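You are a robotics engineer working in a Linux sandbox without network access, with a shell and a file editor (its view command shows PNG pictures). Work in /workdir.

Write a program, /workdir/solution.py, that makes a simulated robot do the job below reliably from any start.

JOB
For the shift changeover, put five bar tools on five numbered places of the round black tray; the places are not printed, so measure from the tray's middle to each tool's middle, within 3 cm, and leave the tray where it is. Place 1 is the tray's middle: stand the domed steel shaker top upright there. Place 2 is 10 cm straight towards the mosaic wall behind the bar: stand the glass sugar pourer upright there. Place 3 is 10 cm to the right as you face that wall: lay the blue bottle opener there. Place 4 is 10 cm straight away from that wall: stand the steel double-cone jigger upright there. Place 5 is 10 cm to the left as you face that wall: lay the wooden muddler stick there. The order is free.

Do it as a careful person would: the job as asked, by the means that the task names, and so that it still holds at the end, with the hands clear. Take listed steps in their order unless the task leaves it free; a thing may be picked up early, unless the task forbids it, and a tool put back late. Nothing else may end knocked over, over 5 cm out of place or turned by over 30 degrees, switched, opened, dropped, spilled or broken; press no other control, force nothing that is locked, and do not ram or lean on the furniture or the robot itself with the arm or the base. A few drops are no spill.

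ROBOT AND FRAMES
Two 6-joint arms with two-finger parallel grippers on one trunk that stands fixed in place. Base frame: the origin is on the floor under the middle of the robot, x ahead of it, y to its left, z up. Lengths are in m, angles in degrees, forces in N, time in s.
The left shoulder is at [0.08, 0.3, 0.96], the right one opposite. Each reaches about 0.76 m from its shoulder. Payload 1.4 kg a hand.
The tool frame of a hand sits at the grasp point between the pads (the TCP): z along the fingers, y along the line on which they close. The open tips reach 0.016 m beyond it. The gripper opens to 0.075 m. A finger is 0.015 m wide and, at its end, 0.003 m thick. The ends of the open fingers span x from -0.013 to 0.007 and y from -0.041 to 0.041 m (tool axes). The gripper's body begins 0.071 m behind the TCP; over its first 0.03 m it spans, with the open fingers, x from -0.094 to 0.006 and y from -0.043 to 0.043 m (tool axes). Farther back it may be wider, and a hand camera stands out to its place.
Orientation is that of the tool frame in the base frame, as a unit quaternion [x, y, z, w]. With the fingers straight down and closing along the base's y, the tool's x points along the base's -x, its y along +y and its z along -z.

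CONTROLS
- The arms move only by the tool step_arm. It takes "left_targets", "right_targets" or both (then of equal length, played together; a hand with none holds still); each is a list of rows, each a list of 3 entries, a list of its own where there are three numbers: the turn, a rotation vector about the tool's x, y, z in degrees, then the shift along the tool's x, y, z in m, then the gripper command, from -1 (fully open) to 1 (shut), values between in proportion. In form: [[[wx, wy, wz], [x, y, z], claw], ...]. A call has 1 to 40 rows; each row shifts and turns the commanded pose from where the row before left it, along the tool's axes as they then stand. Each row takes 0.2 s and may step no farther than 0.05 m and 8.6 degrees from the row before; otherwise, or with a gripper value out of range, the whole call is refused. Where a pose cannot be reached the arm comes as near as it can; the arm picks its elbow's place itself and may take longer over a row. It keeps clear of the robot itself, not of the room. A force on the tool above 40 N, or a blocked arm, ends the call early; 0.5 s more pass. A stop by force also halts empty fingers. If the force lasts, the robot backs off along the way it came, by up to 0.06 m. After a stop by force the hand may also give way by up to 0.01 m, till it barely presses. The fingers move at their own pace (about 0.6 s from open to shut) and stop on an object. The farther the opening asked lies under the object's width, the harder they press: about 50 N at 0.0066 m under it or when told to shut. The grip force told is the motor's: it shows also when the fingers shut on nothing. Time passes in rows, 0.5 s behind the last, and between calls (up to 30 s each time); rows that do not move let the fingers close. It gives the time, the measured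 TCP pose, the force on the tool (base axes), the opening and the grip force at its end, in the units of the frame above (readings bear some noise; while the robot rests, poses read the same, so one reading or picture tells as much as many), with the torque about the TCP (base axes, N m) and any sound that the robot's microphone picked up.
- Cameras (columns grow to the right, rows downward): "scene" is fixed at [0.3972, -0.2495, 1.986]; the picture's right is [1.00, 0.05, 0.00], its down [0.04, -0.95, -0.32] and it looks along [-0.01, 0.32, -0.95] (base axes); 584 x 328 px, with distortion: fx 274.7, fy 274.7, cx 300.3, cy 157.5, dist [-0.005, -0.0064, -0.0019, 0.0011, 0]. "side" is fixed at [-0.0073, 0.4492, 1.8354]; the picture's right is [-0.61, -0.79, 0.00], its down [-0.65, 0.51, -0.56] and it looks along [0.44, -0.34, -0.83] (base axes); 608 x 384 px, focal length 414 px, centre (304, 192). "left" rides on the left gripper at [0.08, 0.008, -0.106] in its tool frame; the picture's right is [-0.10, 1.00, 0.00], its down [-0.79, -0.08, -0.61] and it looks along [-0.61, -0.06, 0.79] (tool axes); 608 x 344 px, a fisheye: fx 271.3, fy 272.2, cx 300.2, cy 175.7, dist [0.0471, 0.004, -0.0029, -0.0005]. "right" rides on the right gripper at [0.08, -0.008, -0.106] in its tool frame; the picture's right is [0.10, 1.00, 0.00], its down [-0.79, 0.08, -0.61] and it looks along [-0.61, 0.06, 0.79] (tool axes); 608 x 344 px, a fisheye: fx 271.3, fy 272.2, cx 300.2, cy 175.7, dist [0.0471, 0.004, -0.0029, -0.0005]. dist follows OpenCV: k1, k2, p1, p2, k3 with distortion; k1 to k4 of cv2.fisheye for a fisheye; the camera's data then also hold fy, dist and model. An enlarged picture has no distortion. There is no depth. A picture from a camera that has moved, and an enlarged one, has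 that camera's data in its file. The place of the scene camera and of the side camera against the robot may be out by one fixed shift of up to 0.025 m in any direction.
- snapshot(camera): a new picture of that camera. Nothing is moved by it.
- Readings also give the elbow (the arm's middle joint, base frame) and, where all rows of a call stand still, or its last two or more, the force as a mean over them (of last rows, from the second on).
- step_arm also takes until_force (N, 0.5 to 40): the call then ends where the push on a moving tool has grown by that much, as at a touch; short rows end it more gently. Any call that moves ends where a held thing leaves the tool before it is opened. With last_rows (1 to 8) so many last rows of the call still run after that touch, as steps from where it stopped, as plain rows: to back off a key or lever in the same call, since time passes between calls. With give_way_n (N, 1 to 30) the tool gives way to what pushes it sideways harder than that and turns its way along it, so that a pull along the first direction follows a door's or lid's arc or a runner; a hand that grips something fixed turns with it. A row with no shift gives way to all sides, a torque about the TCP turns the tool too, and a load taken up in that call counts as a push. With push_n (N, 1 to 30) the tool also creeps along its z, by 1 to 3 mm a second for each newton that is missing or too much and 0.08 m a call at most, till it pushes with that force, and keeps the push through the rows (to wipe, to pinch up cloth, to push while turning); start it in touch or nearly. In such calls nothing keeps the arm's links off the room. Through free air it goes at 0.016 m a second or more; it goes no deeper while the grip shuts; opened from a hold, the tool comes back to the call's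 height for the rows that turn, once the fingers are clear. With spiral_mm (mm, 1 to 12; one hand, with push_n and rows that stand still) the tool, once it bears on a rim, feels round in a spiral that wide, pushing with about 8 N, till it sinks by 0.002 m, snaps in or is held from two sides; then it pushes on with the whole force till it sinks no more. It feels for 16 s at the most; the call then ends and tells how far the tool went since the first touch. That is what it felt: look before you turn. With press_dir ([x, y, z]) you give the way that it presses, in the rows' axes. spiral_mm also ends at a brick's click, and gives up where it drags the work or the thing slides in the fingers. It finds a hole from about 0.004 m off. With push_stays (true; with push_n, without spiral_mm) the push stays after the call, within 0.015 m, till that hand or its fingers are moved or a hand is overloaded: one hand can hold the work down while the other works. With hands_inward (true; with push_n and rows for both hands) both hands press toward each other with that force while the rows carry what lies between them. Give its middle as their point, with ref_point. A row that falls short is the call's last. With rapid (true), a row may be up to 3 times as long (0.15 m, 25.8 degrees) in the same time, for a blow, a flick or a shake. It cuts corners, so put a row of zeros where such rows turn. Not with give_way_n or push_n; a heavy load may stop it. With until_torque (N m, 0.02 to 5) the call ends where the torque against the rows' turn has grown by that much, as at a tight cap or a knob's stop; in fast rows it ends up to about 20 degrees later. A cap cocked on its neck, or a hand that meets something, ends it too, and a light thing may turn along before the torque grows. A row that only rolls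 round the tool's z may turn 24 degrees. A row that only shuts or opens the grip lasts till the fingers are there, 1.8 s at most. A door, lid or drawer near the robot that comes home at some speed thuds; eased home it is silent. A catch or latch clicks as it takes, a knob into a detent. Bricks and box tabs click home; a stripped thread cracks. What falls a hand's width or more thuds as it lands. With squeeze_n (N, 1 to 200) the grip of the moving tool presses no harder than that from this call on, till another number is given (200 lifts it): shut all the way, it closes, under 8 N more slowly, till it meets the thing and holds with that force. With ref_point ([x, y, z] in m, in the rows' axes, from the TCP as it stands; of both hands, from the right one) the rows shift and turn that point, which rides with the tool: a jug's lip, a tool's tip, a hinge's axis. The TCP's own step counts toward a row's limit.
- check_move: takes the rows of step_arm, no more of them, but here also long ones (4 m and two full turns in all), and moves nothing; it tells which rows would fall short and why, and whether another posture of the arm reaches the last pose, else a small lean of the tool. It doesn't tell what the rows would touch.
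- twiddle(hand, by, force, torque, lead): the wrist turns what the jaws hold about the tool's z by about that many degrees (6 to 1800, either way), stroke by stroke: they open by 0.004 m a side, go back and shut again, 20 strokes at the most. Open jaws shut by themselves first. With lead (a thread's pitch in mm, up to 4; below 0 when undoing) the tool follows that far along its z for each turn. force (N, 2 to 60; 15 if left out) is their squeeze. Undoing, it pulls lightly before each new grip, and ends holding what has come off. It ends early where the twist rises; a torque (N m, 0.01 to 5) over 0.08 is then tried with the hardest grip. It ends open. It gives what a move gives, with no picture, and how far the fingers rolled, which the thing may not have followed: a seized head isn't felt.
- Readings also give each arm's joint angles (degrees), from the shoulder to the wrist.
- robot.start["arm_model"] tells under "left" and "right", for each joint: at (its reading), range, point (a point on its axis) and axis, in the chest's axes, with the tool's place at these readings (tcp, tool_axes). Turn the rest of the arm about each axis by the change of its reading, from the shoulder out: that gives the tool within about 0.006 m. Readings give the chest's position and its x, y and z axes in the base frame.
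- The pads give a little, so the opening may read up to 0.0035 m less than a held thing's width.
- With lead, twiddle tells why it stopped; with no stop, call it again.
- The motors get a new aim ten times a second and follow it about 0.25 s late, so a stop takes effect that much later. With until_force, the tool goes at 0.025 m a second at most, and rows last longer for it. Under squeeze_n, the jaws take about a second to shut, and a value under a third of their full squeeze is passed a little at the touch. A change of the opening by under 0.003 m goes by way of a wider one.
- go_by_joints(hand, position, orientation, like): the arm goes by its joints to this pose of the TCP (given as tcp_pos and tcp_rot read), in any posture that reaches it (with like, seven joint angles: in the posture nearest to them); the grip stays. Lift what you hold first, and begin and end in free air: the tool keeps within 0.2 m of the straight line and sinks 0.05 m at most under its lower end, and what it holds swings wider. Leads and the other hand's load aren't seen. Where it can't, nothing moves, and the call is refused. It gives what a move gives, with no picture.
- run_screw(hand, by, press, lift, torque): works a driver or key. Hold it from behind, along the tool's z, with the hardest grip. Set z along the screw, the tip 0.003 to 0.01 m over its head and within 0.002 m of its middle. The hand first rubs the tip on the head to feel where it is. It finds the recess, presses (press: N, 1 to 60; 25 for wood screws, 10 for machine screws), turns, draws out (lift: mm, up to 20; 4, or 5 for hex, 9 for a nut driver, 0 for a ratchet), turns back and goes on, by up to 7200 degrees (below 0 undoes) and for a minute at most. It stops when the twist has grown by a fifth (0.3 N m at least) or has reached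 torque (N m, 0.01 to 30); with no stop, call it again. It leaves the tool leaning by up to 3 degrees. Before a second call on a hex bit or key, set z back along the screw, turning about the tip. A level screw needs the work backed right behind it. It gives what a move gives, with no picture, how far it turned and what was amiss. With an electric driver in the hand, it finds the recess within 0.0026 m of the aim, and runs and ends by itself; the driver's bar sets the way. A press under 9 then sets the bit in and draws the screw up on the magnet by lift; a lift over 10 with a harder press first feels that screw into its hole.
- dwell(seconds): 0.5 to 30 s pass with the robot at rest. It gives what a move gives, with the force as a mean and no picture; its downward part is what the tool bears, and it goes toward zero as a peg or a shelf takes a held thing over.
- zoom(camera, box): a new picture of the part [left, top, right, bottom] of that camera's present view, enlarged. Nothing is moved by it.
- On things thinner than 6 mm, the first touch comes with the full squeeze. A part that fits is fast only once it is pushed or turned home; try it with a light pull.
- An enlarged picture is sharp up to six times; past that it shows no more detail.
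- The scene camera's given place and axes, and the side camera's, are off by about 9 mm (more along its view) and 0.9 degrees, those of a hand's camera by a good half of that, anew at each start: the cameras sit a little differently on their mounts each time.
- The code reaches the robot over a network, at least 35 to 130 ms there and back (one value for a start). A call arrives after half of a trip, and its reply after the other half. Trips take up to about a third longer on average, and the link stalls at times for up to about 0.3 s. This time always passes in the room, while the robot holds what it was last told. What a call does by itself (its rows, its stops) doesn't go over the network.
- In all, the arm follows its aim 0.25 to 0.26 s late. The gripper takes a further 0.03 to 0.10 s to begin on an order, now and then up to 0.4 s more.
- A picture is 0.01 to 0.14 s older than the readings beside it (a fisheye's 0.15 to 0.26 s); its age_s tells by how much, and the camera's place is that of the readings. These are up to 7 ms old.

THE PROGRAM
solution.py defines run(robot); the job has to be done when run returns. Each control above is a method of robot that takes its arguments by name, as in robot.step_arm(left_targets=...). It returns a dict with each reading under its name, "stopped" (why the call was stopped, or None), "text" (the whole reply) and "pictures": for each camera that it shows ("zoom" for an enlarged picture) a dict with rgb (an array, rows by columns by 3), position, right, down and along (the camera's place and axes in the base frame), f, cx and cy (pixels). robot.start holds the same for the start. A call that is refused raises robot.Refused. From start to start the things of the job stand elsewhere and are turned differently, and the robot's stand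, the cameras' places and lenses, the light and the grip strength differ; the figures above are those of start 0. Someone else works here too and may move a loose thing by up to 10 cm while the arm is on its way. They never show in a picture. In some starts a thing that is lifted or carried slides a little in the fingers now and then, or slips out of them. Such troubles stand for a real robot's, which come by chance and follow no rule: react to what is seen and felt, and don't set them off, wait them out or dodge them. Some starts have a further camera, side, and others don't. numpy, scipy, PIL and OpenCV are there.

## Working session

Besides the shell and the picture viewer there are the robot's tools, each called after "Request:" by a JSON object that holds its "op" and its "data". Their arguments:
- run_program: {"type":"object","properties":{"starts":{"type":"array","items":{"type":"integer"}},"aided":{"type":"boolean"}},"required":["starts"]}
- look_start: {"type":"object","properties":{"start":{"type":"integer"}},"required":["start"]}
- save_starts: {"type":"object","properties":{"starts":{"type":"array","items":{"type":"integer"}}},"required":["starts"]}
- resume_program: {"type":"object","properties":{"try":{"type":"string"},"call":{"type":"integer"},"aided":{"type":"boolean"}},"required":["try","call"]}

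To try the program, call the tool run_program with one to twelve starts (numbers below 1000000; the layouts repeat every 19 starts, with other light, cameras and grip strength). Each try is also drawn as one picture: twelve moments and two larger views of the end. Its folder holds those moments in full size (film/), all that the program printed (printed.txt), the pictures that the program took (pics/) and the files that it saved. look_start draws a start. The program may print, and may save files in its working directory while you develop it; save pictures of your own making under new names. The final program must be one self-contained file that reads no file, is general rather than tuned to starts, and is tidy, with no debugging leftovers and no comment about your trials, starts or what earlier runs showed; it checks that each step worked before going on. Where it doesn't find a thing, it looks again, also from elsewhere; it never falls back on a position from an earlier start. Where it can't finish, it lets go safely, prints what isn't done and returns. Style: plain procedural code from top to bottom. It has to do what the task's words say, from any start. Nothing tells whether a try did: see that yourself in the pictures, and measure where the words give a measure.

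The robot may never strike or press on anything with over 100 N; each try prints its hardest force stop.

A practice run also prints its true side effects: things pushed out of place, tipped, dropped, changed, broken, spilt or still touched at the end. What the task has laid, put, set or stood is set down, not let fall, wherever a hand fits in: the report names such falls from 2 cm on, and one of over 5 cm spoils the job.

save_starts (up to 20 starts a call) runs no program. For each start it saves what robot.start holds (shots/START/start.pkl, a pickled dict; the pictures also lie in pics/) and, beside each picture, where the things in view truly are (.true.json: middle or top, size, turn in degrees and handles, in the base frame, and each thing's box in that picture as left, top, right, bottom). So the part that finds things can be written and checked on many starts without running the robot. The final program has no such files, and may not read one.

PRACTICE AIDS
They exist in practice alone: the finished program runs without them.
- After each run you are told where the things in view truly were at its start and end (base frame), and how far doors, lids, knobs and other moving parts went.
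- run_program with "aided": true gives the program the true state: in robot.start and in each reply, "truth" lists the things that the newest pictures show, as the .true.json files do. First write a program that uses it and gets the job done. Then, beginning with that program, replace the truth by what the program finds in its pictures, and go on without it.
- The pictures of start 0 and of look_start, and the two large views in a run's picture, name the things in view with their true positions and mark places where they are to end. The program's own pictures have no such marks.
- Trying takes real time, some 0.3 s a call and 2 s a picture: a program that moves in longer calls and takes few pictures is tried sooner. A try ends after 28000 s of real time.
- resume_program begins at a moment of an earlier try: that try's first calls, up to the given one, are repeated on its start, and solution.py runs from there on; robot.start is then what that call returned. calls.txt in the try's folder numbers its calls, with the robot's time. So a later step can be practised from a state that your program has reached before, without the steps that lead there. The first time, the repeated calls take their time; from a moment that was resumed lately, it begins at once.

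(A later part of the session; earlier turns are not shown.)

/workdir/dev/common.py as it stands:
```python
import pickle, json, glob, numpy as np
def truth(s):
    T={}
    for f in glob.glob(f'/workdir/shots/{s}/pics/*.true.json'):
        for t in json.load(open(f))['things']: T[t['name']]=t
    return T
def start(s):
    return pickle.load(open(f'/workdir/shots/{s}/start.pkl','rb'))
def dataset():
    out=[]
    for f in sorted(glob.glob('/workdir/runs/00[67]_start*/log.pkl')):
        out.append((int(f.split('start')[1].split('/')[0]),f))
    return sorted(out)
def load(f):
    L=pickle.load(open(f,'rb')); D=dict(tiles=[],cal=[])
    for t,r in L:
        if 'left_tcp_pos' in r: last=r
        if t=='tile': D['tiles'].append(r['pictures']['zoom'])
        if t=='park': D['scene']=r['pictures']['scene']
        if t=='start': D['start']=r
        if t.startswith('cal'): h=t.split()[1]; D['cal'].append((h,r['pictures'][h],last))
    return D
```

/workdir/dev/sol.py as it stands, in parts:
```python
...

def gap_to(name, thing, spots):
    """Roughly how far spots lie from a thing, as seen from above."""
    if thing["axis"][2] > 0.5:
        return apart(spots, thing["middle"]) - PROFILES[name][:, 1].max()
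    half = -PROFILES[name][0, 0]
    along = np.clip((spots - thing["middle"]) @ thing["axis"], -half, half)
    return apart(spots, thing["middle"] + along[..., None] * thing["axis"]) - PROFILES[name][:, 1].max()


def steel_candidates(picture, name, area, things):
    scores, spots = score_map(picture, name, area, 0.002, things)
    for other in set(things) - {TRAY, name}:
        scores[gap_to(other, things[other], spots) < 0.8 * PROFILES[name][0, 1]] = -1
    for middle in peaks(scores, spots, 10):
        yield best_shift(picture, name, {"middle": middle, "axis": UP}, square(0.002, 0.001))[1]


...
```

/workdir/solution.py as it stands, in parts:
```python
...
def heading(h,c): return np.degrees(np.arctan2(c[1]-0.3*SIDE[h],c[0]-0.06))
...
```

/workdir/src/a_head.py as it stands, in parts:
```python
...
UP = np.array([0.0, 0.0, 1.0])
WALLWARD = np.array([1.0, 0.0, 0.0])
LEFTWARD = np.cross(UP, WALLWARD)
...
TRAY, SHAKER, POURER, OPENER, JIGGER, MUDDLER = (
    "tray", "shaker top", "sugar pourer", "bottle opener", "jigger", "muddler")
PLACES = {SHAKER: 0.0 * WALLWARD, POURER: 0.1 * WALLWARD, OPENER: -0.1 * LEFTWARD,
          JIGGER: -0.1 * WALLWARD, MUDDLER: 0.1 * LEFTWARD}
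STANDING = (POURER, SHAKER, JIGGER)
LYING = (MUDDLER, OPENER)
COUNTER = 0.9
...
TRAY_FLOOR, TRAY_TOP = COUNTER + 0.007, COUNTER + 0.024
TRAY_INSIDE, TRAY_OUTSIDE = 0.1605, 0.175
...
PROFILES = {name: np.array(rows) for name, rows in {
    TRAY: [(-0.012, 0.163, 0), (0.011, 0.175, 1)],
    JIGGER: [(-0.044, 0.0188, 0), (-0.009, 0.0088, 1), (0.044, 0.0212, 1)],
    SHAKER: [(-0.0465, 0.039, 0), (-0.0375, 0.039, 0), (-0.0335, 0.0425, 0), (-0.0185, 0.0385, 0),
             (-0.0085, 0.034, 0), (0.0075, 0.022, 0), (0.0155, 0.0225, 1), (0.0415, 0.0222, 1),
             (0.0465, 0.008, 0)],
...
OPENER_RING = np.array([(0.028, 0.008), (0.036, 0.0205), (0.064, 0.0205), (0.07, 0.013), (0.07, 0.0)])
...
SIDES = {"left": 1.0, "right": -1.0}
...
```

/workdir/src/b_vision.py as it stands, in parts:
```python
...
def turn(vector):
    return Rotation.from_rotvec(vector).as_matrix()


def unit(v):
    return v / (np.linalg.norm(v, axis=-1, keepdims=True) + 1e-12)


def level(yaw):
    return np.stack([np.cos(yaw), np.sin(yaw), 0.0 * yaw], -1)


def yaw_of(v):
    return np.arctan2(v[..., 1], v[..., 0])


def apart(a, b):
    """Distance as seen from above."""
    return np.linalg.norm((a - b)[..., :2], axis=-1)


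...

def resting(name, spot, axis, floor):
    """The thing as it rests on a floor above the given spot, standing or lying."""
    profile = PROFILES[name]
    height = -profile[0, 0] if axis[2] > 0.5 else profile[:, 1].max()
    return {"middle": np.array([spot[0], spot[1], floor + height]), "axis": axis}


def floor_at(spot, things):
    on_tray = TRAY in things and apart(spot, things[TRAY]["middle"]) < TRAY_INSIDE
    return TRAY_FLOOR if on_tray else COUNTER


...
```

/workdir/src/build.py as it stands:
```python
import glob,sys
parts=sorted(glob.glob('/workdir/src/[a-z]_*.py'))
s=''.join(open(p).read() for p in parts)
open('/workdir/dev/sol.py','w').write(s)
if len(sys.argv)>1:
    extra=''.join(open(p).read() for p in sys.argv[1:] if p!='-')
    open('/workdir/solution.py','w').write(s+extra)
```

```bash
cd /workdir/src
cat >> a_head.py <<'E'

SHOULDER_AXIS, SHOULDER_OUT = np.array([0.06, 0.3, 0.96]), 0.02
UPPER_ARM, FOREARM, FOREARM_BEND, WRIST = 0.264, 0.2522, np.radians(13.76), 0.0739
WRIST_IN_TOOL = np.array([-0.044, 0.0, -0.1666])
JOINT_LOW = np.radians([-148, -88, 14, -88, -88, -118])
JOINT_HIGH = np.radians([148, 118, 175, 88, 88, 118])
FULL_OPENING = 0.075

# Balls (x, y, z, radius in the tool frame) that cover one shut finger, and the rest of the hand.
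FINGER_BALLS = np.array([(2, 2, 12, 4), (-5, 2, 10, 4), (2, 3, 2, 5), (-12, 2, 0, 4), (1, 4, -12, 6), (-20, 3, -11, 5),
                         (-1, 7, -26, 8), (-15, 6, -25, 7), (-32, 4, -26, 6), (-4, 11, -42, 11), (-24, 9, -42, 10),
                         (-46, 7, -42, 9), (-5, 13, -58, 12), (-32, 12, -58, 12), (-60, 10, -58, 12)]) / 1000
HAND_BALLS = np.array([(x, y, -86, 19) for x in (-10, -44, -78) for y in (-36, -12, 12, 36)]
                      + [(-44, 0, -120, 42), (-44, 0, -165, 45), (10, 0, -122, 12), (35, 0, -122, 12),
                         (58, 0, -122, 12), (80, 8, -118, 20), (80, -8, -118, 20)]) / 1000

# ---------------------------------------------------------------- how the things are handled

# Where along its axis each thing is gripped, from its middle, and how far the fingers open round it.
GRIP_AT = {POURER: 0.052, SHAKER: 0.027, JIGGER: 0.028, MUDDLER: 0.0, OPENER: -0.026}
OPENING = {POURER: 0.075, SHAKER: 0.075, JIGGER: 0.07, MUDDLER: 0.054, OPENER: 0.054}
STAND_OFF, LIFT = 0.07, 0.04
LEAST_CLEARANCE = 0.005
E
cat > d_plan.py <<'E'


# ---------------------------------------------------------------- the arms' geometry
# A pose is a pair (position, axes); both may be stacked.

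def tool_axes(yaw, tilt, roll=0.0):
    """Fingers tilted from straight down toward the given heading."""
    angles = np.stack(np.broadcast_arrays(yaw, np.pi - tilt, roll), -1)
    return Rotation.from_euler("ZYZ", angles.reshape(-1, 3)).as_matrix().reshape(angles.shape[:-1] + (3, 3))


def shoulder(hand):
    return SHOULDER_AXIS * (1, SIDES[hand], 1)


def arm_for(hand, pose):
    """Joint angles for a pose, the spare length of the arm, and the tool's axes before its roll."""
    position, axes = pose
    wrist = position + axes @ WRIST_IN_TOOL - shoulder(hand)
    base = yaw_of(wrist)
    out, fingers = level(base), axes[..., 2]
    swing = np.arcsin(np.clip((fingers * level(base + np.pi / 2)).sum(-1), -1, 1))
    pitch = np.arctan2((fingers * out).sum(-1), fingers[..., 2]) % (2 * np.pi)
    ahead = (wrist * out).sum(-1) - SHOULDER_OUT - WRIST * np.sin(pitch)
    high = wrist[..., 2] - WRIST * np.cos(pitch)
    span = np.hypot(ahead, high)
    bend = np.arccos(np.clip((span ** 2 - UPPER_ARM ** 2 - FOREARM ** 2) / (2 * UPPER_ARM * FOREARM), -1, 1))
    upper = np.arctan2(ahead, high) - np.arctan2(FOREARM * np.sin(bend), UPPER_ARM + FOREARM * np.cos(bend))
    x = np.cos(pitch)[..., None] * out - np.sin(pitch)[..., None] * UP
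    y = np.cross(fingers, x)
    roll = np.arctan2((axes[..., 0] * y).sum(-1), (axes[..., 0] * x).sum(-1))
    elbow = bend + FOREARM_BEND
    joints = np.stack([base, upper, elbow, pitch - upper - elbow, swing, roll], -1)
    return joints, UPPER_ARM + FOREARM - span, np.stack([x, y, fingers], -1)


def fixed_pose(hand, pose, fix):
    """The true pose for a read one; with the correction negated, the pose to be read for a true one."""
    unrolled = arm_for(hand, pose)[2]
    return pose[0] + unrolled @ fix[3:], turn(unrolled @ fix[:3]) @ pose[1]


def strain(hand, pose, fix):
    """The cost of true poses for the arm: it grows near the limits and is infinite beyond them."""
    joints, spare, _ = arm_for(hand, fixed_pose(hand, pose, -fix))
    room = np.minimum(np.minimum(joints - JOINT_LOW, JOINT_HIGH - joints).min(-1) / np.radians(3), spare / 0.007)
    return np.where(room > 1, 2 / np.maximum(room, 1) ** 2 + 0.5 * joints[..., 4] ** 2, np.inf)


def hand_balls(opening):
    return np.vstack([(FINGER_BALLS + (0, opening / 2, 0, 0)) * (1, side, 1, 1) for side in (1, -1)] + [HAND_BALLS])


def held_balls(name, thing, pose):
    """Balls in the tool frame that cover the surface of a held thing."""
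    first, last = ends_of(name)
    profile, axis = PROFILES[name], thing["axis"]
    across = unit(np.cross(axis, (0.1, 0.2, 0.3)))
    around = turn(np.arange(8)[:, None] * np.pi / 4 * axis) @ across
    rings = [thing["middle"] + s * axis + np.interp(s, *profile[:, :2].T, right=radius_of(name)) * around
             for s in np.linspace(first, last, int((last - first) / 0.03) + 2)]
    return np.pad((np.vstack(rings) - pose[0]) @ pose[1], ((0, 0), (0, 1)), constant_values=0.002)


def clearance(pose, balls, things):
    """For stacked poses: the least distance from the balls to the things and the counter."""
    centres = pose[0][:, None] + balls[:, :3] @ pose[1].swapaxes(1, 2)
    meant_low = np.where(balls[:, 3] < 0.0115, 0.025, 0.0)
    gaps = centres[..., 2] - TRAY_FLOOR + meant_low
    for name, thing in things.items():
        offset = centres - thing["middle"]
        along = offset @ thing["axis"]
        aside = np.sqrt(np.maximum(np.einsum("ijk,ijk->ij", offset, offset) - along ** 2, 0))
        if name == TRAY:
            aside = abs(aside - (TRAY_INSIDE + TRAY_OUTSIDE) / 2) - (TRAY_OUTSIDE - TRAY_INSIDE) / 2
        else:
            aside = aside - radius_of(name)
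        gaps = np.minimum(gaps, np.hypot(np.maximum(aside, 0), np.maximum(abs(along) - ends_of(name)[1], 0)))
    return (gaps - balls[:, 3]).min(1)


def pose_cost(world, hand, pose, balls, things):
    """The cost of stacked true poses: for the arm, and for coming near anything."""
    cost = strain(hand, pose, world["fixes"][hand])
    reached = np.isfinite(cost)
    gaps = clearance((pose[0][reached], pose[1][reached]), balls, things)
    cost[reached] += np.where(gaps > LEAST_CLEARANCE, (np.maximum(0.035 - gaps, 0) / 0.012) ** 2, np.inf)
    return cost


# ---------------------------------------------------------------- ways

def polar(hand, pose):
    wrist = pose[0] + pose[1] @ WRIST_IN_TOOL - shoulder(hand)
    return np.array([yaw_of(wrist), np.hypot(*wrist[:2]), wrist[2]])


def along_way(hand, way, shares):
    """Poses at these shares of a way: corners that are the wrist's polar place and the tool's turn so far."""
    start, end, corners = way
    ticks = np.linspace(0, 1, len(corners))
    bearing, far, high, turned = [np.interp(shares, ticks, column) for column in corners.T]
    axes = start[1] @ turn(turned[:, None] * Rotation.from_matrix(start[1].T @ end[1]).as_rotvec())
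    return shoulder(hand) + far[:, None] * level(bearing) + high[:, None] * UP - axes @ WRIST_IN_TOOL, axes


def direct_way(hand, start, end):
    return start, end, np.array([[*polar(hand, start), 0], [*polar(hand, end), 1]])


def find_way(world, hand, start, end, balls, things):
    """The cheapest of many ways round or over the things, or None."""
    first, last = direct_way(hand, start, end)[2]
    random = world["random"]
    best, best_cost = None, np.inf
    for attempt in range(1500):
        if attempt >= 200 and best is not None:
            break
        size = min(attempt / 150, 1.0)
        corners = np.array([first + share * (last - first) for share in
                            (0, random.uniform(0, 0.4), random.uniform(0.6, 1), 1)])
        corners[1:3] += size * random.uniform((-0.1, -0.2, 0, -0.1), (0.1, 0.06, 0.2, 0.1), (2, 4))
        poses = along_way(hand, (start, end, corners), np.linspace(0, 1, 49))
        steps = np.linalg.norm(np.diff(poses[0], axis=0), axis=1)
        if steps.sum() < best_cost:
            costs = pose_cost(world, hand, poses, balls, things)
            cost = steps.sum() + 0.5 * (np.maximum(costs[1:], costs[:-1]) * (steps + 1e-4)).sum()
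            if cost < best_cost:
                best, best_cost = (start, end, corners), cost
    return best


# ---------------------------------------------------------------- grasps and order

def backed(pose, distance=STAND_OFF):
    """The pose drawn back along the fingers and a little up."""
    return pose[0] + distance * unit(0.4 * UP - pose[1][..., 2]), pose[1]


def raised(pose, height=LIFT):
    return pose[0] + height * UP, pose[1]


def grip_pose(name, thing, yaw, tilt):
    """Where the hand holds a thing; at a lying one the fingertips stay just above its floor."""
    axes = tool_axes(yaw, tilt)
    position = thing["middle"] + GRIP_AT[name] * thing["axis"] + 0.0 * axes[..., 2]
    if name in LYING:
        position[..., 2] += 0.003 + 0.016 * np.cos(tilt) + 0.007 * np.sin(abs(tilt)) - PROFILES[name][:, 1].max()
    return position, axes


def station_cost(world, hand, name, thing, yaws, tilts, others):
    """The cost of gripping or leaving a thing, for each tilt and heading."""
    position, axes = grip_pose(name, thing, yaws, tilts[:, None])
    pose = position.reshape(-1, 3), axes.reshape(-1, 3, 3)
    stages = (pose, raised(pose), backed(pose, STAND_OFF / 2), backed(pose))
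    balls = hand_balls(OPENING[name])
    return np.max([pose_cost(world, hand, stage, balls, others) for stage in stages], 0).reshape(len(tilts), -1)


def transfers(world, name, spot, things):
    """For each hand and way round: the cheapest grasp that takes a thing to a spot."""
    thing = things[name]
    others = {key: value for key, value in things.items() if key != name}
    floor = floor_at(spot, things)
    tilts = np.radians(np.arange(-12, 91, 6))
    for hand, flip in itertools.product(SIDES, (1, -1) if name in LYING else (1,)):
        if name in LYING:
            skews, slants = np.radians([0, -15, 15, -30, 30, -42, 42]), np.radians([0, -8, 8] * 2)
            pick_yaws, pick_extra = yaw_of(flip * thing["axis"]) + skews, 12 * skews ** 2
            place_yaws, place_extra = yaw_of(WALLWARD) + slants + np.repeat([0, np.pi], 3), 8 * abs(slants)
            goal_axes = flip * level(place_yaws)
        else:
            pick_yaws = place_yaws = np.radians(np.arange(-100, 101, 10))
            pick_extra = place_extra = 0.0
            goal_axes = np.tile(UP, (len(place_yaws), 1))
        goal = {**resting(name, spot, goal_axes[0], floor), "axis": goal_axes}
        picks = station_cost(world, hand, name, thing, pick_yaws, tilts, others) + pick_extra
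        places = station_cost(world, hand, name, goal, place_yaws, tilts, others) + place_extra
        costs = picks.min(1) + places.min(1) + 1.5 * (tilts - 0.4) ** 2
        best = costs.argmin()
        pick, place = picks[best].argmin(), places[best].argmin()
        yield {"cost": costs[best], "name": name, "hand": hand, "tilt": tilts[best], "pick_yaw": pick_yaws[pick],
               "place_yaw": place_yaws[place], "goal": {**goal, "axis": goal_axes[place]}}


def best_transfer(world, name, spot, things):
    """The cheapest way of taking a thing to a spot; its cost is infinite if there is none or the spot is taken."""
    move = min(transfers(world, name, spot, things), key=lambda option: option["cost"])
    if room_for(name, move["goal"], things) < LEAST_CLEARANCE:
        move["cost"] = np.inf
    return move


def room_for(name, thing, things):
    """The least gap between a thing and the other tools, as seen from above."""
    spine = thing["middle"] + np.linspace(*ends_of(name), 15)[:, None] * thing["axis"]
    gaps = [gap_to(other, things[other], spine).min() for other in set(things) - {name, TRAY}]
    return min(gaps, default=1.0) - radius_of(name)


def place_of(name, things):
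    return things[TRAY]["middle"] + PLACES[name]


def aim_for(name, things):
    """The muddler is aimed a little inside its place, so that its ends keep off the tray's rim."""
    return place_of(name, things) - (0.06 * PLACES[name] if name == MUDDLER else 0.0)


def best_order(world, things, to_do, known):
    """The cost and the moves of the cheapest order; each tool that can't be placed costs 1000."""
    if to_do not in known:
        options = [(1000.0 * len(to_do), [])]
        for name in sorted(to_do):
            move = best_transfer(world, name, aim_for(name, things), things)
            if np.isfinite(move["cost"]):
                cost, moves = best_order(world, {**things, name: move["goal"]}, to_do - {name}, known)
                options.append((cost + move["cost"], [move] + moves))
        known[to_do] = min(options, key=lambda option: option[0])
    return known[to_do]
E
python - <<'E'
s=open('b_vision.py').read()
s=s.replace('''def resting(name''','''def ends_of(name):
    """Where a thing begins and ends along its axis."""
    return PROFILES[name][0, 0], -PROFILES[name][0, 0]


def radius_of(name):
    return OPENER_RING[:, 1].max() if name == OPENER else PROFILES[name][:, 1].max()


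def gap_to(name, thing, spots):
    """Roughly how far spots lie from a thing, as seen from above."""
    along = np.clip(((spots - thing["middle"]) * (1, 1, 0)) @ thing["axis"], *ends_of(name))
    return apart(spots, thing["middle"] + along[..., None] * thing["axis"]) - radius_of(name)


def resting(name''')
open('b_vision.py','w').write(s)
s=open('c_find.py').read()
i=s.index('def gap_to'); j=s.index('def steel_candidates')
s=s[:i]+s[j:]
open('c_find.py','w').write(s)
E
python build.py; cd ../dev; cat > tp.py <<'E'
from sol import *
from common import *
import time,sys
TN={TRAY:'round tray'}
def things_of(s):
    T=truth(s%19); return {n:resting(n,T[TN.get(n,n)]['centre'],level(np.array(0.0)) if n in LYING else UP,COUNTER) for n in PROFILES}
if __name__=='__main__':
  for s in range(int(sys.argv[1]),19,2):
    world=dict(fixes={h:np.zeros(6) for h in SIDES},random=np.random.default_rng(0)); t0=time.time()
    cost,moves=best_order(world,things_of(s),frozenset(PLACES),{})
    print(s,'%.1f'%cost,' | '.join('%s %s t%d y%d>%d c%.1f'%(m['name'][:4],m['hand'][0],*np.degrees([m['tilt'],m['pick_yaw'],m['place_yaw']]).round(),m['cost']) for m in moves),'%.0fs'%(time.time()-t0),flush=True)
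E
export OMP_NUM_THREADS=1; python tp.py 0 > o0 2>&1 & python tp.py 1 > o1 2>&1; wait; cat o0 o1 | sort -n
```

```text
0 5.7 bott r t24 y0>0 c2.5 | mudd l t30 y0>0 c1.3 | suga l t72 y-50>-30 c1.4 | shak r t48 y10>40 c0.4 | jigg l t36 y30>-20 c0.1 5s
1 7.1 jigg l t30 y10>-30 c0.1 | mudd l t36 y0>0 c1.3 | suga r t84 y40>40 c2.7 | bott r t30 y0>0 c2.2 | shak r t48 y20>30 c0.9 5s
2 5.8 mudd l t36 y0>0 c1.2 | suga r t72 y20>40 c1.3 | bott r t30 y0>0 c2.2 | shak r t54 y20>40 c0.5 | jigg l t54 y20>-20 c0.6 5s
3 6.0 bott r t30 y0>0 c2.2 | mudd l t24 y0>0 c1.9 | suga r t72 y30>30 c1.4 | shak r t48 y20>40 c0.5 | jigg l t30 y20>-20 c0.1 5s
4 19.2 bott l t48 y-42>8 c14.7 | mudd l t30 y0>0 c1.3 | suga l t78 y-40>0 c2.4 | shak l t42 y-40>0 c0.2 | jigg l t54 y40>0 c0.6 5s
5 9.3 mudd l t36 y0>0 c1.3 | suga r t84 y0>40 c4.2 | bott r t42 y0>0 c3.1 | shak l t48 y-40>-20 c0.4 | jigg l t48 y30>-20 c0.4 5s
6 1004.3 bott r t30 y0>0 c2.2 | suga r t72 y20>30 c1.5 | shak r t54 y10>30 c0.5 | jigg l t36 y20>-20 c0.1 3s
7 1006.8 bott r t42 y0>0 c3.1 | jigg l t36 y20>-30 c0.1 | mudd l t36 y0>0 c1.4 | shak l t54 y-50>-30 c2.2 3s
8 8.5 bott r t36 y0>0 c2.7 | mudd l t36 y0>0 c1.3 | suga r t84 y40>10 c3.5 | shak r t60 y20>30 c0.9 | jigg l t42 y10>-20 c0.2 5s
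9 10.1 suga l t78 y-40>-20 c1.5 | bott r t36 y15>0 c3.7 | mudd l t42 y0>0 c3.5 | shak r t54 y10>40 c0.6 | jigg l t60 y20>-20 c0.8 5s
10 10.7 suga r t66 y0>20 c1.0 | bott r t36 y0>0 c4.0 | mudd l t42 y0>-8 c4.8 | shak r t42 y-10>20 c0.2 | jigg l t48 y0>-20 c0.6 5s
11 2008.1 mudd l t42 y0>0 c3.5 | shak r t60 y10>30 c1.6 | jigg l t66 y20>-30 c3.0 2s
12 7.5 mudd l t36 y0>0 c1.3 | suga r t78 y10>30 c2.4 | bott r t36 y0>0 c2.4 | shak r t54 y10>40 c0.8 | jigg l t60 y20>-20 c0.7 5s
13 20.3 jigg l t54 y10>-20 c0.6 | mudd l t42 y0>0 c3.5 | suga r t90 y-30>30 c7.9 | shak r t60 y10>30 c3.9 | bott r t42 y0>8 c4.4 5s
14 8.3 mudd l t42 y0>0 c3.5 | suga r t78 y40>40 c1.7 | bott r t30 y0>0 c2.3 | shak r t54 y20>40 c0.5 | jigg l t36 y20>-20 c0.2 5s
15 9.1 bott r t42 y0>0 c3.0 | mudd l t30 y0>0 c4.1 | suga l t72 y-50>-20 c1.3 | shak l t54 y-50>-20 c0.5 | jigg l t36 y30>-20 c0.1 5s
16 7.4 bott r t30 y0>0 c2.1 | jigg l t36 y10>-40 c0.2 | mudd l t42 y0>0 c3.6 | shak r t36 y0>30 c0.2 | suga r t66 y-10>50 c1.2 6s
17 7.3 mudd l t30 y0>0 c1.2 | suga r t72 y20>40 c1.3 | shak l t42 y-50>-20 c0.2 | bott r t42 y0>8 c4.4 | jigg l t36 y30>-20 c0.2 6s
18 6.1 bott r t30 y0>0 c2.2 | mudd l t36 y0>0 c1.3 | shak r t48 y30>50 c0.4 | jigg l t48 y20>-20 c0.4 | suga r t72 y20>50 c1.9 6s
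```

```bash
cd /workdir/src; python - <<'E'
s=open('d_plan.py').read()
i=s.index('def hand_balls'); j=s.index('def held_balls')
s=s[:i]+'''def hand_balls(opening):
    """Balls that cover the hand at this opening; for stacked openings, stacked."""
    spread = np.multiply.outer(opening, (0, 0.5, 0, 0))[..., None, :]
    fingers = [(FINGER_BALLS + spread) * (1, side, 1, 1) for side in (1, -1)]
    return np.concatenate([*fingers, HAND_BALLS + 0 * spread], -2)


'''+s[j:]
i=s.index('def clearance'); j=s.index('# ---------------------------------------------------------------- ways')
s=s[:i]+'''def placed_balls(pose, balls):
    """Centres and radii of the balls for stacked poses."""
    centres = pose[0][:, None] + balls[..., :3] @ pose[1].swapaxes(1, 2)
    return centres, np.broadcast_to(balls[..., 3], centres.shape[:2])


def nearness(name, thing, centres, radii):
    """For each set of balls, the cost of its coming near a thing; the tray stands for the counter too."""
    offset = centres - thing["middle"]
    along = offset @ thing["axis"]
    aside = np.sqrt(np.maximum(np.einsum("ijk,ijk->ij", offset, offset) - along ** 2, 0))
    beyond = np.maximum(abs(along) - ends_of(name)[1], 0)
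    if name == TRAY:
        rim = np.hypot(np.maximum(np.maximum(TRAY_INSIDE - aside, aside - TRAY_OUTSIDE), 0), beyond)
        floor = centres[..., 2] - np.where(aside < TRAY_OUTSIDE, TRAY_FLOOR, COUNTER)
        gaps = np.minimum(rim, floor + np.where(radii <= FINGER_BALLS[:, 3].max(), 0.025, 0))
    else:
        gaps = np.hypot(np.maximum(aside - np.interp(along, *envelope(name).T), 0), beyond)
    gap = (gaps - radii).min(1)
    return np.where(gap > LEAST_CLEARANCE, (np.maximum(0.035 - gap, 0) / 0.012) ** 2, np.inf)


def envelope(name):
    """A thing's profile, filled out so that distances taken across it stay on the safe side."""
    ticks = np.linspace(*ends_of(name), 21)
    radii = np.interp(ticks, *PROFILES[name][:, :2].T, right=radius_of(name))
    return np.column_stack([ticks, [radii[abs(ticks - tick) < 0.02].max() for tick in ticks]])


def pose_cost(world, hand, pose, balls, things):
    """The cost of stacked true poses: for the arm, and for coming near anything."""
    cost = strain(hand, pose, world["fixes"][hand])
    if np.isfinite(cost).all():
        centres, radii = placed_balls(pose, balls)
        cost += sum(nearness(name, thing, centres, radii) for name, thing in things.items())
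    return cost


'''+s[j:]
i=s.index('def raised')
s=s[:i]+'''def raised(pose, height=LIFT):
    return pose[0] + height * UP, pose[1]


def place_of(name, things):
    return things[TRAY]["middle"] + PLACES[name]


def put_at(name, spot, things):
    return resting(name, spot, UP if name in STANDING else WALLWARD, floor_at(spot, things))


def goal_of(name, things):
    """The muddler is aimed a little inside its place, so that its ends keep off the tray's rim."""
    return put_at(name, place_of(name, things) - (0.06 * PLACES[name] if name == MUDDLER else 0.0), things)


def grips_for(name):
    """The ways to hold a thing, as columns: side, way round, how far short of its grip point, tilt and cost."""
    flips, short, steepest = ((1, -1), 0.025, 54) if name in LYING else ((1,), 0.006, 90)
    tilts = np.radians(np.arange(steepest, -10, -3))
    side, flip, short, tilt = np.array(list(itertools.product((1, -1), flips, (0, short), tilts))).T[..., None]
    return side, flip, short, tilt, 1.5 * (tilt - 0.4) ** 2 + 3.0 * (short > 0)


def stations(world, name, thing, placing):
    """All poses in which a hand may take a thing or leave it here: a row for each grip, a column for each heading."""
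    side, flip, short, tilt, _ = grips_for(name)
    if name in STANDING:
        yaw, opening, cost = np.radians(np.arange(-100, 101, 10)), OPENING[name], 0.0
        forward, axis = level(yaw), UP
    elif placing:
        slant = np.radians([0, -8, 8] * 2)
        yaw, opening, cost = yaw_of(thing["axis"]) + slant + np.repeat([0, np.pi], 3), OPENING[name], 8 * abs(slant)
        forward = level(yaw)
        axis = flip[..., None] * forward
    else:
        skew, opening, cost = ROD_APPROACHES.T
        axis, forward = thing["axis"], flip[..., None] * thing["axis"]
        yaw = yaw_of(forward) + np.radians(skew)
    axes = tool_axes(yaw, tilt)
    shape = axes.shape[:2]
    position = thing["middle"] + GRIP_AT[name] * axis - short[..., None] * forward + np.zeros(shape + (3,))
    if name in LYING:
        position[..., 2] += 0.003 + 0.016 * np.cos(tilt) + 0.007 * np.sin(abs(tilt)) - PROFILES[name][:, 1].max()
    pose = position, axes
    stages = (pose, raised(pose), backed(pose, STAND_OFF / 2), backed(pose))
    for hand, sign in SIDES.items():
        cost = cost + np.where(side == sign, np.max([strain(hand, stage, world["fixes"][hand]) for stage in stages], 0), 0)
    opening, reached = np.broadcast_to(opening, shape), np.isfinite(cost)
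    balls = [placed_balls((p[reached], r[reached]), hand_balls(opening[reached])) for p, r in stages]
    return {"pose": pose, "opening": opening, "axis": np.broadcast_to(axis, position.shape), "cost": cost,
            "reached": reached, "balls": [np.concatenate(part, 1) for part in zip(*balls)]}


def room_between(name, thing, other, other_thing):
    spine = thing["middle"] + np.linspace(*ends_of(name), 15)[:, None] * thing["axis"]
    return gap_to(other, other_thing, spine).min() - radius_of(name)


def station_costs(world, name, thing, placing, things, memory):
    """The stations for a thing and their costs among the other things; what is worked out is kept in memory."""
    key = (name, placing, thing["middle"].tobytes())
    if key not in memory:
        memory[key] = stations(world, name, thing, placing)
    table = memory[key]
    cost = table["cost"].copy()
    for other in things.keys() - {name}:
        pair = (other, things[other]["middle"].tobytes())
        if pair not in table:
            taken = placing and other != TRAY and room_between(name, thing, other, things[other]) < LEAST_CLEARANCE
            table[pair] = np.inf if taken else nearness(other, things[other], *table["balls"])
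        cost[table["reached"]] += table[pair]
    return table, cost + grips_for(name)[4] / 2


def best_move(world, name, goal, things, memory):
    """The cheapest single grasp that takes a thing to a goal."""
    picks, pick_costs = station_costs(world, name, things[name], False, things, memory)
    places, place_costs = station_costs(world, name, goal, True, things, memory)
    grip = (pick_costs.min(1) + place_costs.min(1)).argmin()
    pick, place = (grip, pick_costs[grip].argmin()), (grip, place_costs[grip].argmin())
    return {"cost": pick_costs[pick] + place_costs[place], "name": name,
            "hand": "left" if grips_for(name)[0][grip] > 0 else "right", "opening": picks["opening"][pick],
            "pick": tuple(part[pick] for part in picks["pose"]), "place": tuple(part[place] for part in places["pose"]),
            "goal": {"middle": goal["middle"], "axis": places["axis"][place]}}


def best_order(world, things, to_do, memory):
    """The cost and steps (name, whether to its place) of the cheapest order.

    A tool may be set aside, to make room or to change the grip; it is then left out of things.
    """
    key = (to_do, *((name, things[name]["middle"].tobytes()) for name in PLACES if name in things))
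    if key in memory:
        return memory[key]
    options = [(COST_OF_FAILING * len(to_do), [])]
    for name in sorted(to_do):
        goal = goal_of(name, things)
        placed = {**things, name: goal}
        places = station_costs(world, name, goal, True, things, memory)[1].min(1)
        if name in things:
            picks = station_costs(world, name, things[name], False, things, memory)[1].min(1)
            rest = {other: things[other] for other in things.keys() - {name}}
            steps = [((picks + places).min(), True, placed), (picks.min() + COST_OF_SETTING_ASIDE, False, rest)]
        else:
            steps = [(places.min(), True, placed)]
        for cost, final, after in steps:
            if np.isfinite(cost):
                later_cost, later = best_order(world, after, to_do - {name} if final else to_do, memory)
                options.append((cost + later_cost, [(name, final)] + later))
    memory[key] = min(options, key=lambda option: option[0])
    return memory[key]


def move_aside(world, name, things, to_do, memory):
    """The move to that free spot, on the tray or beside it, from which the rest goes best."""
    beside = [ahead * WALLWARD + aside * LEFTWARD for ahead in (-0.09, -0.02) for aside in (-0.4, -0.32, -0.25, 0.25, 0.32, 0.4)]
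    moves = [best_move(world, name, put_at(name, things[TRAY]["middle"] + offset, things), things, memory)
             for offset in [0.9 * place for place in PLACES.values()] + beside]
    for move in moves:
        if np.isfinite(move["cost"]):
            move["cost"] += best_order(world, {**things, name: move["goal"]}, to_do | {name}, memory)[0]
    return min(moves, key=lambda move: move["cost"])


def next_move(world, things, to_do):
    """The move to make now, or None if no tool can be brought nearer to its place."""
    memory = {}
    cost, steps = best_order(world, things, to_do, memory)
    if cost >= COST_OF_FAILING:
        for name in PLACES.keys() & things.keys() - to_do:
            cost, steps = min((cost, steps), best_order(world, things, to_do | {name}, memory))
    if not steps:
        return None
    name, final = steps[0]
    if final:
        return best_move(world, name, goal_of(name, things), things, memory)
    move = move_aside(world, name, things, to_do, memory)
    return move if np.isfinite(move["cost"]) else None
'''
open('d_plan.py','w').write(s)
s=open('a_head.py').read()
s=s.replace('''MUDDLER: 0.054, OPENER: 0.054}
STAND_OFF, LIFT = 0.07, 0.04
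''','''MUDDLER: 0.046, OPENER: 0.046}
# Ways to come at a lying tool: degrees askew (the closing fingers turn it), opening and cost.
ROD_APPROACHES = np.array([(0, 0.052, 0), (0, 0.038, 1), (-15, 0.056, 1), (15, 0.056, 1), (-30, 0.064, 4), (30, 0.064, 4),
                           (-42, 0.075, 8), (42, 0.075, 8)])
STAND_OFF, LIFT = 0.07, 0.02
COST_OF_SETTING_ASIDE, COST_OF_FAILING = 6.0, 1000.0
''')
s=s.replace("(58, 0, -122, 12), (80, 8, -118, 20), (80, -8, -118, 20)","(58, 0, -122, 13), (84, 8, -118, 17), (84, -8, -118, 17)").replace("(10, 0, -122, 12), (35, 0, -122, 12)","(10, 0, -122, 13), (35, 0, -122, 13)")
open('a_head.py','w').write(s)
E
python build.py; cd ../dev; cat > tp.py <<'E'
from sol import *
from common import *
import time,sys
TN={TRAY:'round tray'}
def things_of(s):
    T=truth(s%19); return {n:resting(n,T[TN.get(n,n)]['centre'],level(np.array(0.0)) if n in LYING else UP,COUNTER) for n in PROFILES}
def desc(m,things):
    R,R2=m['pick'][1],m['place'][1]
    return '%s %s t%d y%d>%d c%.1f'%(m['name'][:4],m['hand'][0],*np.degrees([np.arccos(-R[2,2]),yaw_of(R[:,1])-np.pi/2,yaw_of(R2[:,1])-np.pi/2]).round(),m['cost'])+('' if apart(m['goal']['middle'],place_of(m['name'],things))<.008 else ' ASIDE%s'%(m['goal']['middle']-things[TRAY]['middle'])[:2].round(2))
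def simulate(world,things):
    out=[]
    for k in range(12):
        to_do=frozenset(n for n in PLACES if apart(things[n]['middle'],place_of(n,things))>.015)
        if not to_do: return True,out
        m=next_move(world,things,to_do)
        if m is None: break
        out.append(desc(m,things)); things={**things,m['name']:m['goal']}
    return False,out+['FAIL %s'%set(to_do)]
if __name__=='__main__':
  for s in range(int(sys.argv[1]),19,2):
    world=dict(fixes={h:np.zeros(6) for h in SIDES},random=np.random.default_rng(0)); t0=time.time()
    print(s,' | '.join(simulate(world,things_of(s))[1]),'%.0fs'%(time.time()-t0),flush=True)
E
export OMP_NUM_THREADS=1; python tp.py 0 > o0 2>&1 & python tp.py 1 > o1 2>&1; wait; cat o0 o1 | sort -n
```

```text
                                                 ~~~~~~^^^^^^^^^^^^^^^^^^^^^^^^^^^^^^^^^^^
                                                 ~~~~~~^^^^^^^^^^^^^^^^^^^^^^^^^^^^^^^^^^^
                                         ~~~~^^^^^^^^^^^^^^^^^^^^
                                         ~~~~^^^^^^^^^^^^^^^^^^^^
                                     ~~~~~~~~~~^^^^^^^^^^^^^^^^^^
                                     ~~~~~~~~~~^^^^^^^^^^^^^^^^^^
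                       ~~~~~~~~^^^^^^^^^^^^^^^^^^^^
                       ~~~~~~~~^^^^^^^^^^^^^^^^^^^^
                  ~~~~~~~~^^^^^^^^^^^^^^^^^^^^^^^^^^^^^
                  ~~~~~~~~^^^^^^^^^^^^^^^^^^^^^^^^^^^^^
                  ~~~~~~~~~~^^^^^^^^^^^^^^^^^^^^^^^^^^^^^^
                  ~~~~~~~~~~^^^^^^^^^^^^^^^^^^^^^^^^^^^^^^
             ~~~~~~~~~~~~~^^^^^^^^^^^^^^^^^^^^^^^^^^^^^^^^^^^^^^^^^
             ~~~~~~~~~~~~~^^^^^^^^^^^^^^^^^^^^^^^^^^^^^^^^^^^^^^^^^
           ~~~~~~~~~~~~~~~~~~~~^^^^^^^^
           ~~~~~~~~~~~~~~~~~~~~^^^^^^^^
    cost = cost + np.where(side == sign, np.max([strain(hand, stage, world["fixes"][hand]) for stage in stages], 0), 0)
    cost = cost + np.where(side == sign, np.max([strain(hand, stage, world["fixes"][hand]) for stage in stages], 0), 0)
    cost, steps = best_order(world, things, to_do, memory)
    cost, steps = best_order(world, things, to_do, memory)
    joints, spare, _ = arm_for(hand, fixed_pose(hand, pose, -fix))
    joints, spare, _ = arm_for(hand, fixed_pose(hand, pose, -fix))
    m=next_move(world,things,to_do)
    m=next_move(world,things,to_do)
    memory[key] = stations(world, name, thing, placing)
    memory[key] = stations(world, name, thing, placing)
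    places = station_costs(world, name, goal, True, things, memory)[1].min(1)
    places = station_costs(world, name, goal, True, things, memory)[1].min(1)
    print(s,' | '.join(simulate(world,things_of(s))[1]),'%.0fs'%(time.time()-t0),flush=True)
    print(s,' | '.join(simulate(world,things_of(s))[1]),'%.0fs'%(time.time()-t0),flush=True)
    return Rotation.from_rotvec(vector).as_matrix()
    return Rotation.from_rotvec(vector).as_matrix()
    return pose[0] + unrolled @ fix[3:], turn(unrolled @ fix[:3]) @ pose[1]
    return pose[0] + unrolled @ fix[3:], turn(unrolled @ fix[:3]) @ pose[1]
  File "/workdir/dev/sol.py", line 549, in fixed_pose
  File "/workdir/dev/sol.py", line 549, in fixed_pose
  File "/workdir/dev/sol.py", line 554, in strain
  File "/workdir/dev/sol.py", line 554, in strain
  File "/workdir/dev/sol.py", line 712, in stations
  File "/workdir/dev/sol.py", line 712, in stations
  File "/workdir/dev/sol.py", line 728, in station_costs
  File "/workdir/dev/sol.py", line 728, in station_costs
  File "/workdir/dev/sol.py", line 764, in best_order
  File "/workdir/dev/sol.py", line 764, in best_order
  File "/workdir/dev/sol.py", line 793, in next_move
  File "/workdir/dev/sol.py", line 793, in next_move
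  File "/workdir/dev/sol.py", line 88, in turn
  File "/workdir/dev/sol.py", line 88, in turn
  File "/workdir/dev/tp.py", line 15, in simulate
  File "/workdir/dev/tp.py", line 15, in simulate
  File "/workdir/dev/tp.py", line 22, in <module>
  File "/workdir/dev/tp.py", line 22, in <module>
  File "scipy/spatial/transform/_rotation.pyx", line 1280, in scipy.spatial.transform._rotation.Rotation.from_rotvec
  File "scipy/spatial/transform/_rotation.pyx", line 1280, in scipy.spatial.transform._rotation.Rotation.from_rotvec
Traceback (most recent call last):
Traceback (most recent call last):
ValueError: Expected `rot_vec` to have shape (3,) or (N, 3), got (176, 6, 3)
ValueError: Expected `rot_vec` to have shape (3,) or (N, 3), got (176, 6, 3)
```

```bash
cd /workdir/src; python - <<'E'
s=open('b_vision.py').read()
s=s.replace("return Rotation.from_rotvec(vector).as_matrix()","return Rotation.from_rotvec(vector.reshape(-1, 3)).as_matrix().reshape(vector.shape + (3,))")
open('b_vision.py','w').write(s)
E
python build.py; cd ../dev; export OMP_NUM_THREADS=1; python tp.py 0 > o0 2>&1 & python tp.py 1 > o1 2>&1; wait; cat o0 o1 | tail -22
```

```text
0 mudd l t33 y0>0 c0.4 | bott r t27 y0>0 c0.8 | shak r t45 y10>40 c0.3 | jigg l t33 y30>-40 c0.1 | suga r t66 y10>40 c1.0 3s
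2 mudd l t33 y0>0 c0.4 | bott r t30 y0>0 c1.0 | shak r t48 y20>50 c0.4 | jigg l t51 y20>-30 c0.5 | suga r t69 y10>40 c1.1 3s
4 bott r t36 y0>0 c8.5 ASIDE[-0.09 -0.25] | mudd l t30 y0>0 c0.5 | suga l t78 y-30>0 c1.7 | shak l t36 y-40>0 c0.2 | bott l t27 y0>0 c1.0 | jigg l t51 y40>0 c0.5 6s
6 bott r t30 y0>0 c0.9 | suga r t72 y10>30 c1.3 | shak r t48 y10>30 c0.4 | jigg l t33 y20>-30 c0.1 | FAIL {'muddler'} 4s
8 bott r t36 y0>0 c1.1 | mudd l t36 y0>0 c0.5 | suga r t81 y40>20 c2.1 | shak r t57 y20>30 c0.6 | jigg l t39 y10>-30 c0.2 3s
10 bott r t27 y0>0 c0.9 | mudd l t42 y0>0 c3.4 | suga r t63 y-10>20 c0.9 | shak r t39 y-10>20 c0.2 | jigg l t48 y0>-40 c0.4 4s
12 mudd l t33 y0>0 c0.4 | suga r t78 y10>30 c1.7 | bott r t36 y0>0 c1.1 | shak r t54 y10>40 c0.6 | jigg l t54 y20>-30 c0.6 4s
14 bott r t33 y0>0 c1.0 | mudd l t36 y0>0 c1.1 | shak r t51 y20>40 c0.5 | jigg l t36 y20>-30 c0.2 | suga r t72 y10>40 c1.4 3s
16 bott r t24 y0>0 c0.8 | jigg l t36 y10>-40 c0.2 | mudd l t39 y0>0 c1.6 | shak r t36 y0>30 c0.2 | suga r t60 y-10>30 c0.8 3s
18 bott r t27 y0>0 c0.9 | mudd l t36 y0>0 c0.5 | shak r t45 y30>50 c0.3 | jigg l t45 y20>-30 c0.3 | suga r t72 y20>40 c1.3 4s
1 jigg l t27 y10>-30 c0.1 | mudd l t36 y0>0 c0.5 | shak r t45 y20>30 c0.7 | suga r t78 y20>40 c1.7 | bott r t30 y0>0 c1.1 3s
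3 bott r t30 y0>0 c0.9 | mudd l t27 y0>0 c1.7 | shak r t48 y20>40 c0.4 | jigg l t30 y20>-30 c0.1 | suga r t69 y10>40 c1.2 3s
5 mudd l t36 y0>0 c0.5 | suga r t84 y0>40 c2.4 | bott r t39 y0>0 c1.6 | shak l t45 y-40>-20 c0.3 | jigg l t45 y30>-20 c0.3 3s
7 suga r t90 y30>30 c6.8 | bott r t42 y0>0 c2.1 | jigg l t36 y20>-30 c0.1 | mudd l t36 y0>0 c0.6 | shak l t48 y-50>-30 c1.4 3s
9 mudd l t39 y0>0 c1.3 | suga l t75 y-40>-20 c1.4 | shak r t54 y10>40 c0.5 | bott r t39 y0>0 c1.4 | jigg l t60 y20>-30 c0.7 3s
11 mudd l t39 y0>0 c1.3 | shak r t48 y10>40 c17.5 ASIDE[-0.09  0.  ] | suga r t90 y10>30 c7.4 | shak l t54 y-30>-20 c0.5 | bott r t48 y0>0 c8.1 | jigg l t63 y20>-30 c1.1 6s
13 bott r t39 y0>0 c2.2 | suga r t87 y50>20 c5.6 | shak r t60 y10>40 c1.1 | jigg l t54 y10>-20 c0.5 | mudd l t39 y0>0 c3.4 3s
15 bott r t39 y0>0 c1.3 | mudd l t33 y0>0 c3.1 | suga l t69 y-50>-20 c1.1 | shak l t51 y-50>-20 c0.5 | jigg l t33 y30>-30 c0.1 3s
17 mudd l t30 y0>0 c0.4 | bott r t30 y0>0 c1.0 | suga r t69 y10>40 c1.2 | shak l t39 y-50>-20 c0.2 | jigg l t36 y30>-30 c0.1 3s
```

```bash
cd /workdir/dev; python - <<'E'
from tp import *
for s in range(19):
    T=things_of(s)
    print(s,' '.join('%s %.3f'%(n[:4],gap_to(n,T[n],T[TRAY]['middle'])+radius_of(n)-.175) for n in PLACES),'min room %.3f'%min(room_between(a,T[a],b,T[b]) for a in PLACES for b in PLACES if a!=b))
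E
```

```text
0 shak 0.140 suga 0.065 bott 0.217 jigg 0.339 mudd 0.188 min room 0.044
1 shak 0.087 suga 0.141 bott 0.303 jigg 0.061 mudd 0.090 min room 0.021
2 shak 0.107 suga 0.221 bott 0.361 jigg 0.270 mudd 0.077 min room 0.088
3 shak 0.122 suga 0.100 bott 0.275 jigg 0.171 mudd 0.052 min room 0.081
4 shak 0.158 suga 0.192 bott 0.307 jigg 0.231 mudd 0.125 min room 0.072
5 shak 0.087 suga 0.228 bott 0.342 jigg 0.241 mudd 0.072 min room 0.077
6 shak 0.085 suga 0.149 bott 0.305 jigg 0.215 mudd 0.030 min room 0.145
7 shak 0.149 suga 0.086 bott 0.312 jigg 0.217 mudd 0.138 min room 0.023
8 shak 0.077 suga 0.084 bott 0.179 jigg 0.142 mudd 0.058 min room 0.049
9 shak 0.167 suga 0.133 bott 0.240 jigg 0.227 mudd 0.077 min room 0.047
10 shak 0.102 suga 0.208 bott 0.195 jigg 0.231 mudd 0.077 min room 0.042
11 shak 0.098 suga 0.139 bott 0.245 jigg 0.297 mudd 0.117 min room 0.090
12 shak 0.118 suga 0.200 bott 0.264 jigg 0.279 mudd 0.138 min room 0.043
13 shak 0.127 suga 0.124 bott 0.211 jigg 0.166 mudd 0.082 min room 0.036
14 shak 0.082 suga 0.135 bott 0.238 jigg 0.247 mudd 0.079 min room 0.082
15 shak 0.152 suga 0.091 bott 0.322 jigg 0.295 mudd 0.047 min room 0.040
16 shak 0.103 suga 0.182 bott 0.268 jigg 0.236 mudd 0.067 min room 0.056
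17 shak 0.066 suga 0.186 bott 0.134 jigg 0.292 mudd 0.070 min room 0.011
18 shak 0.079 suga 0.154 bott 0.252 jigg 0.239 mudd 0.103 min room 0.076
```

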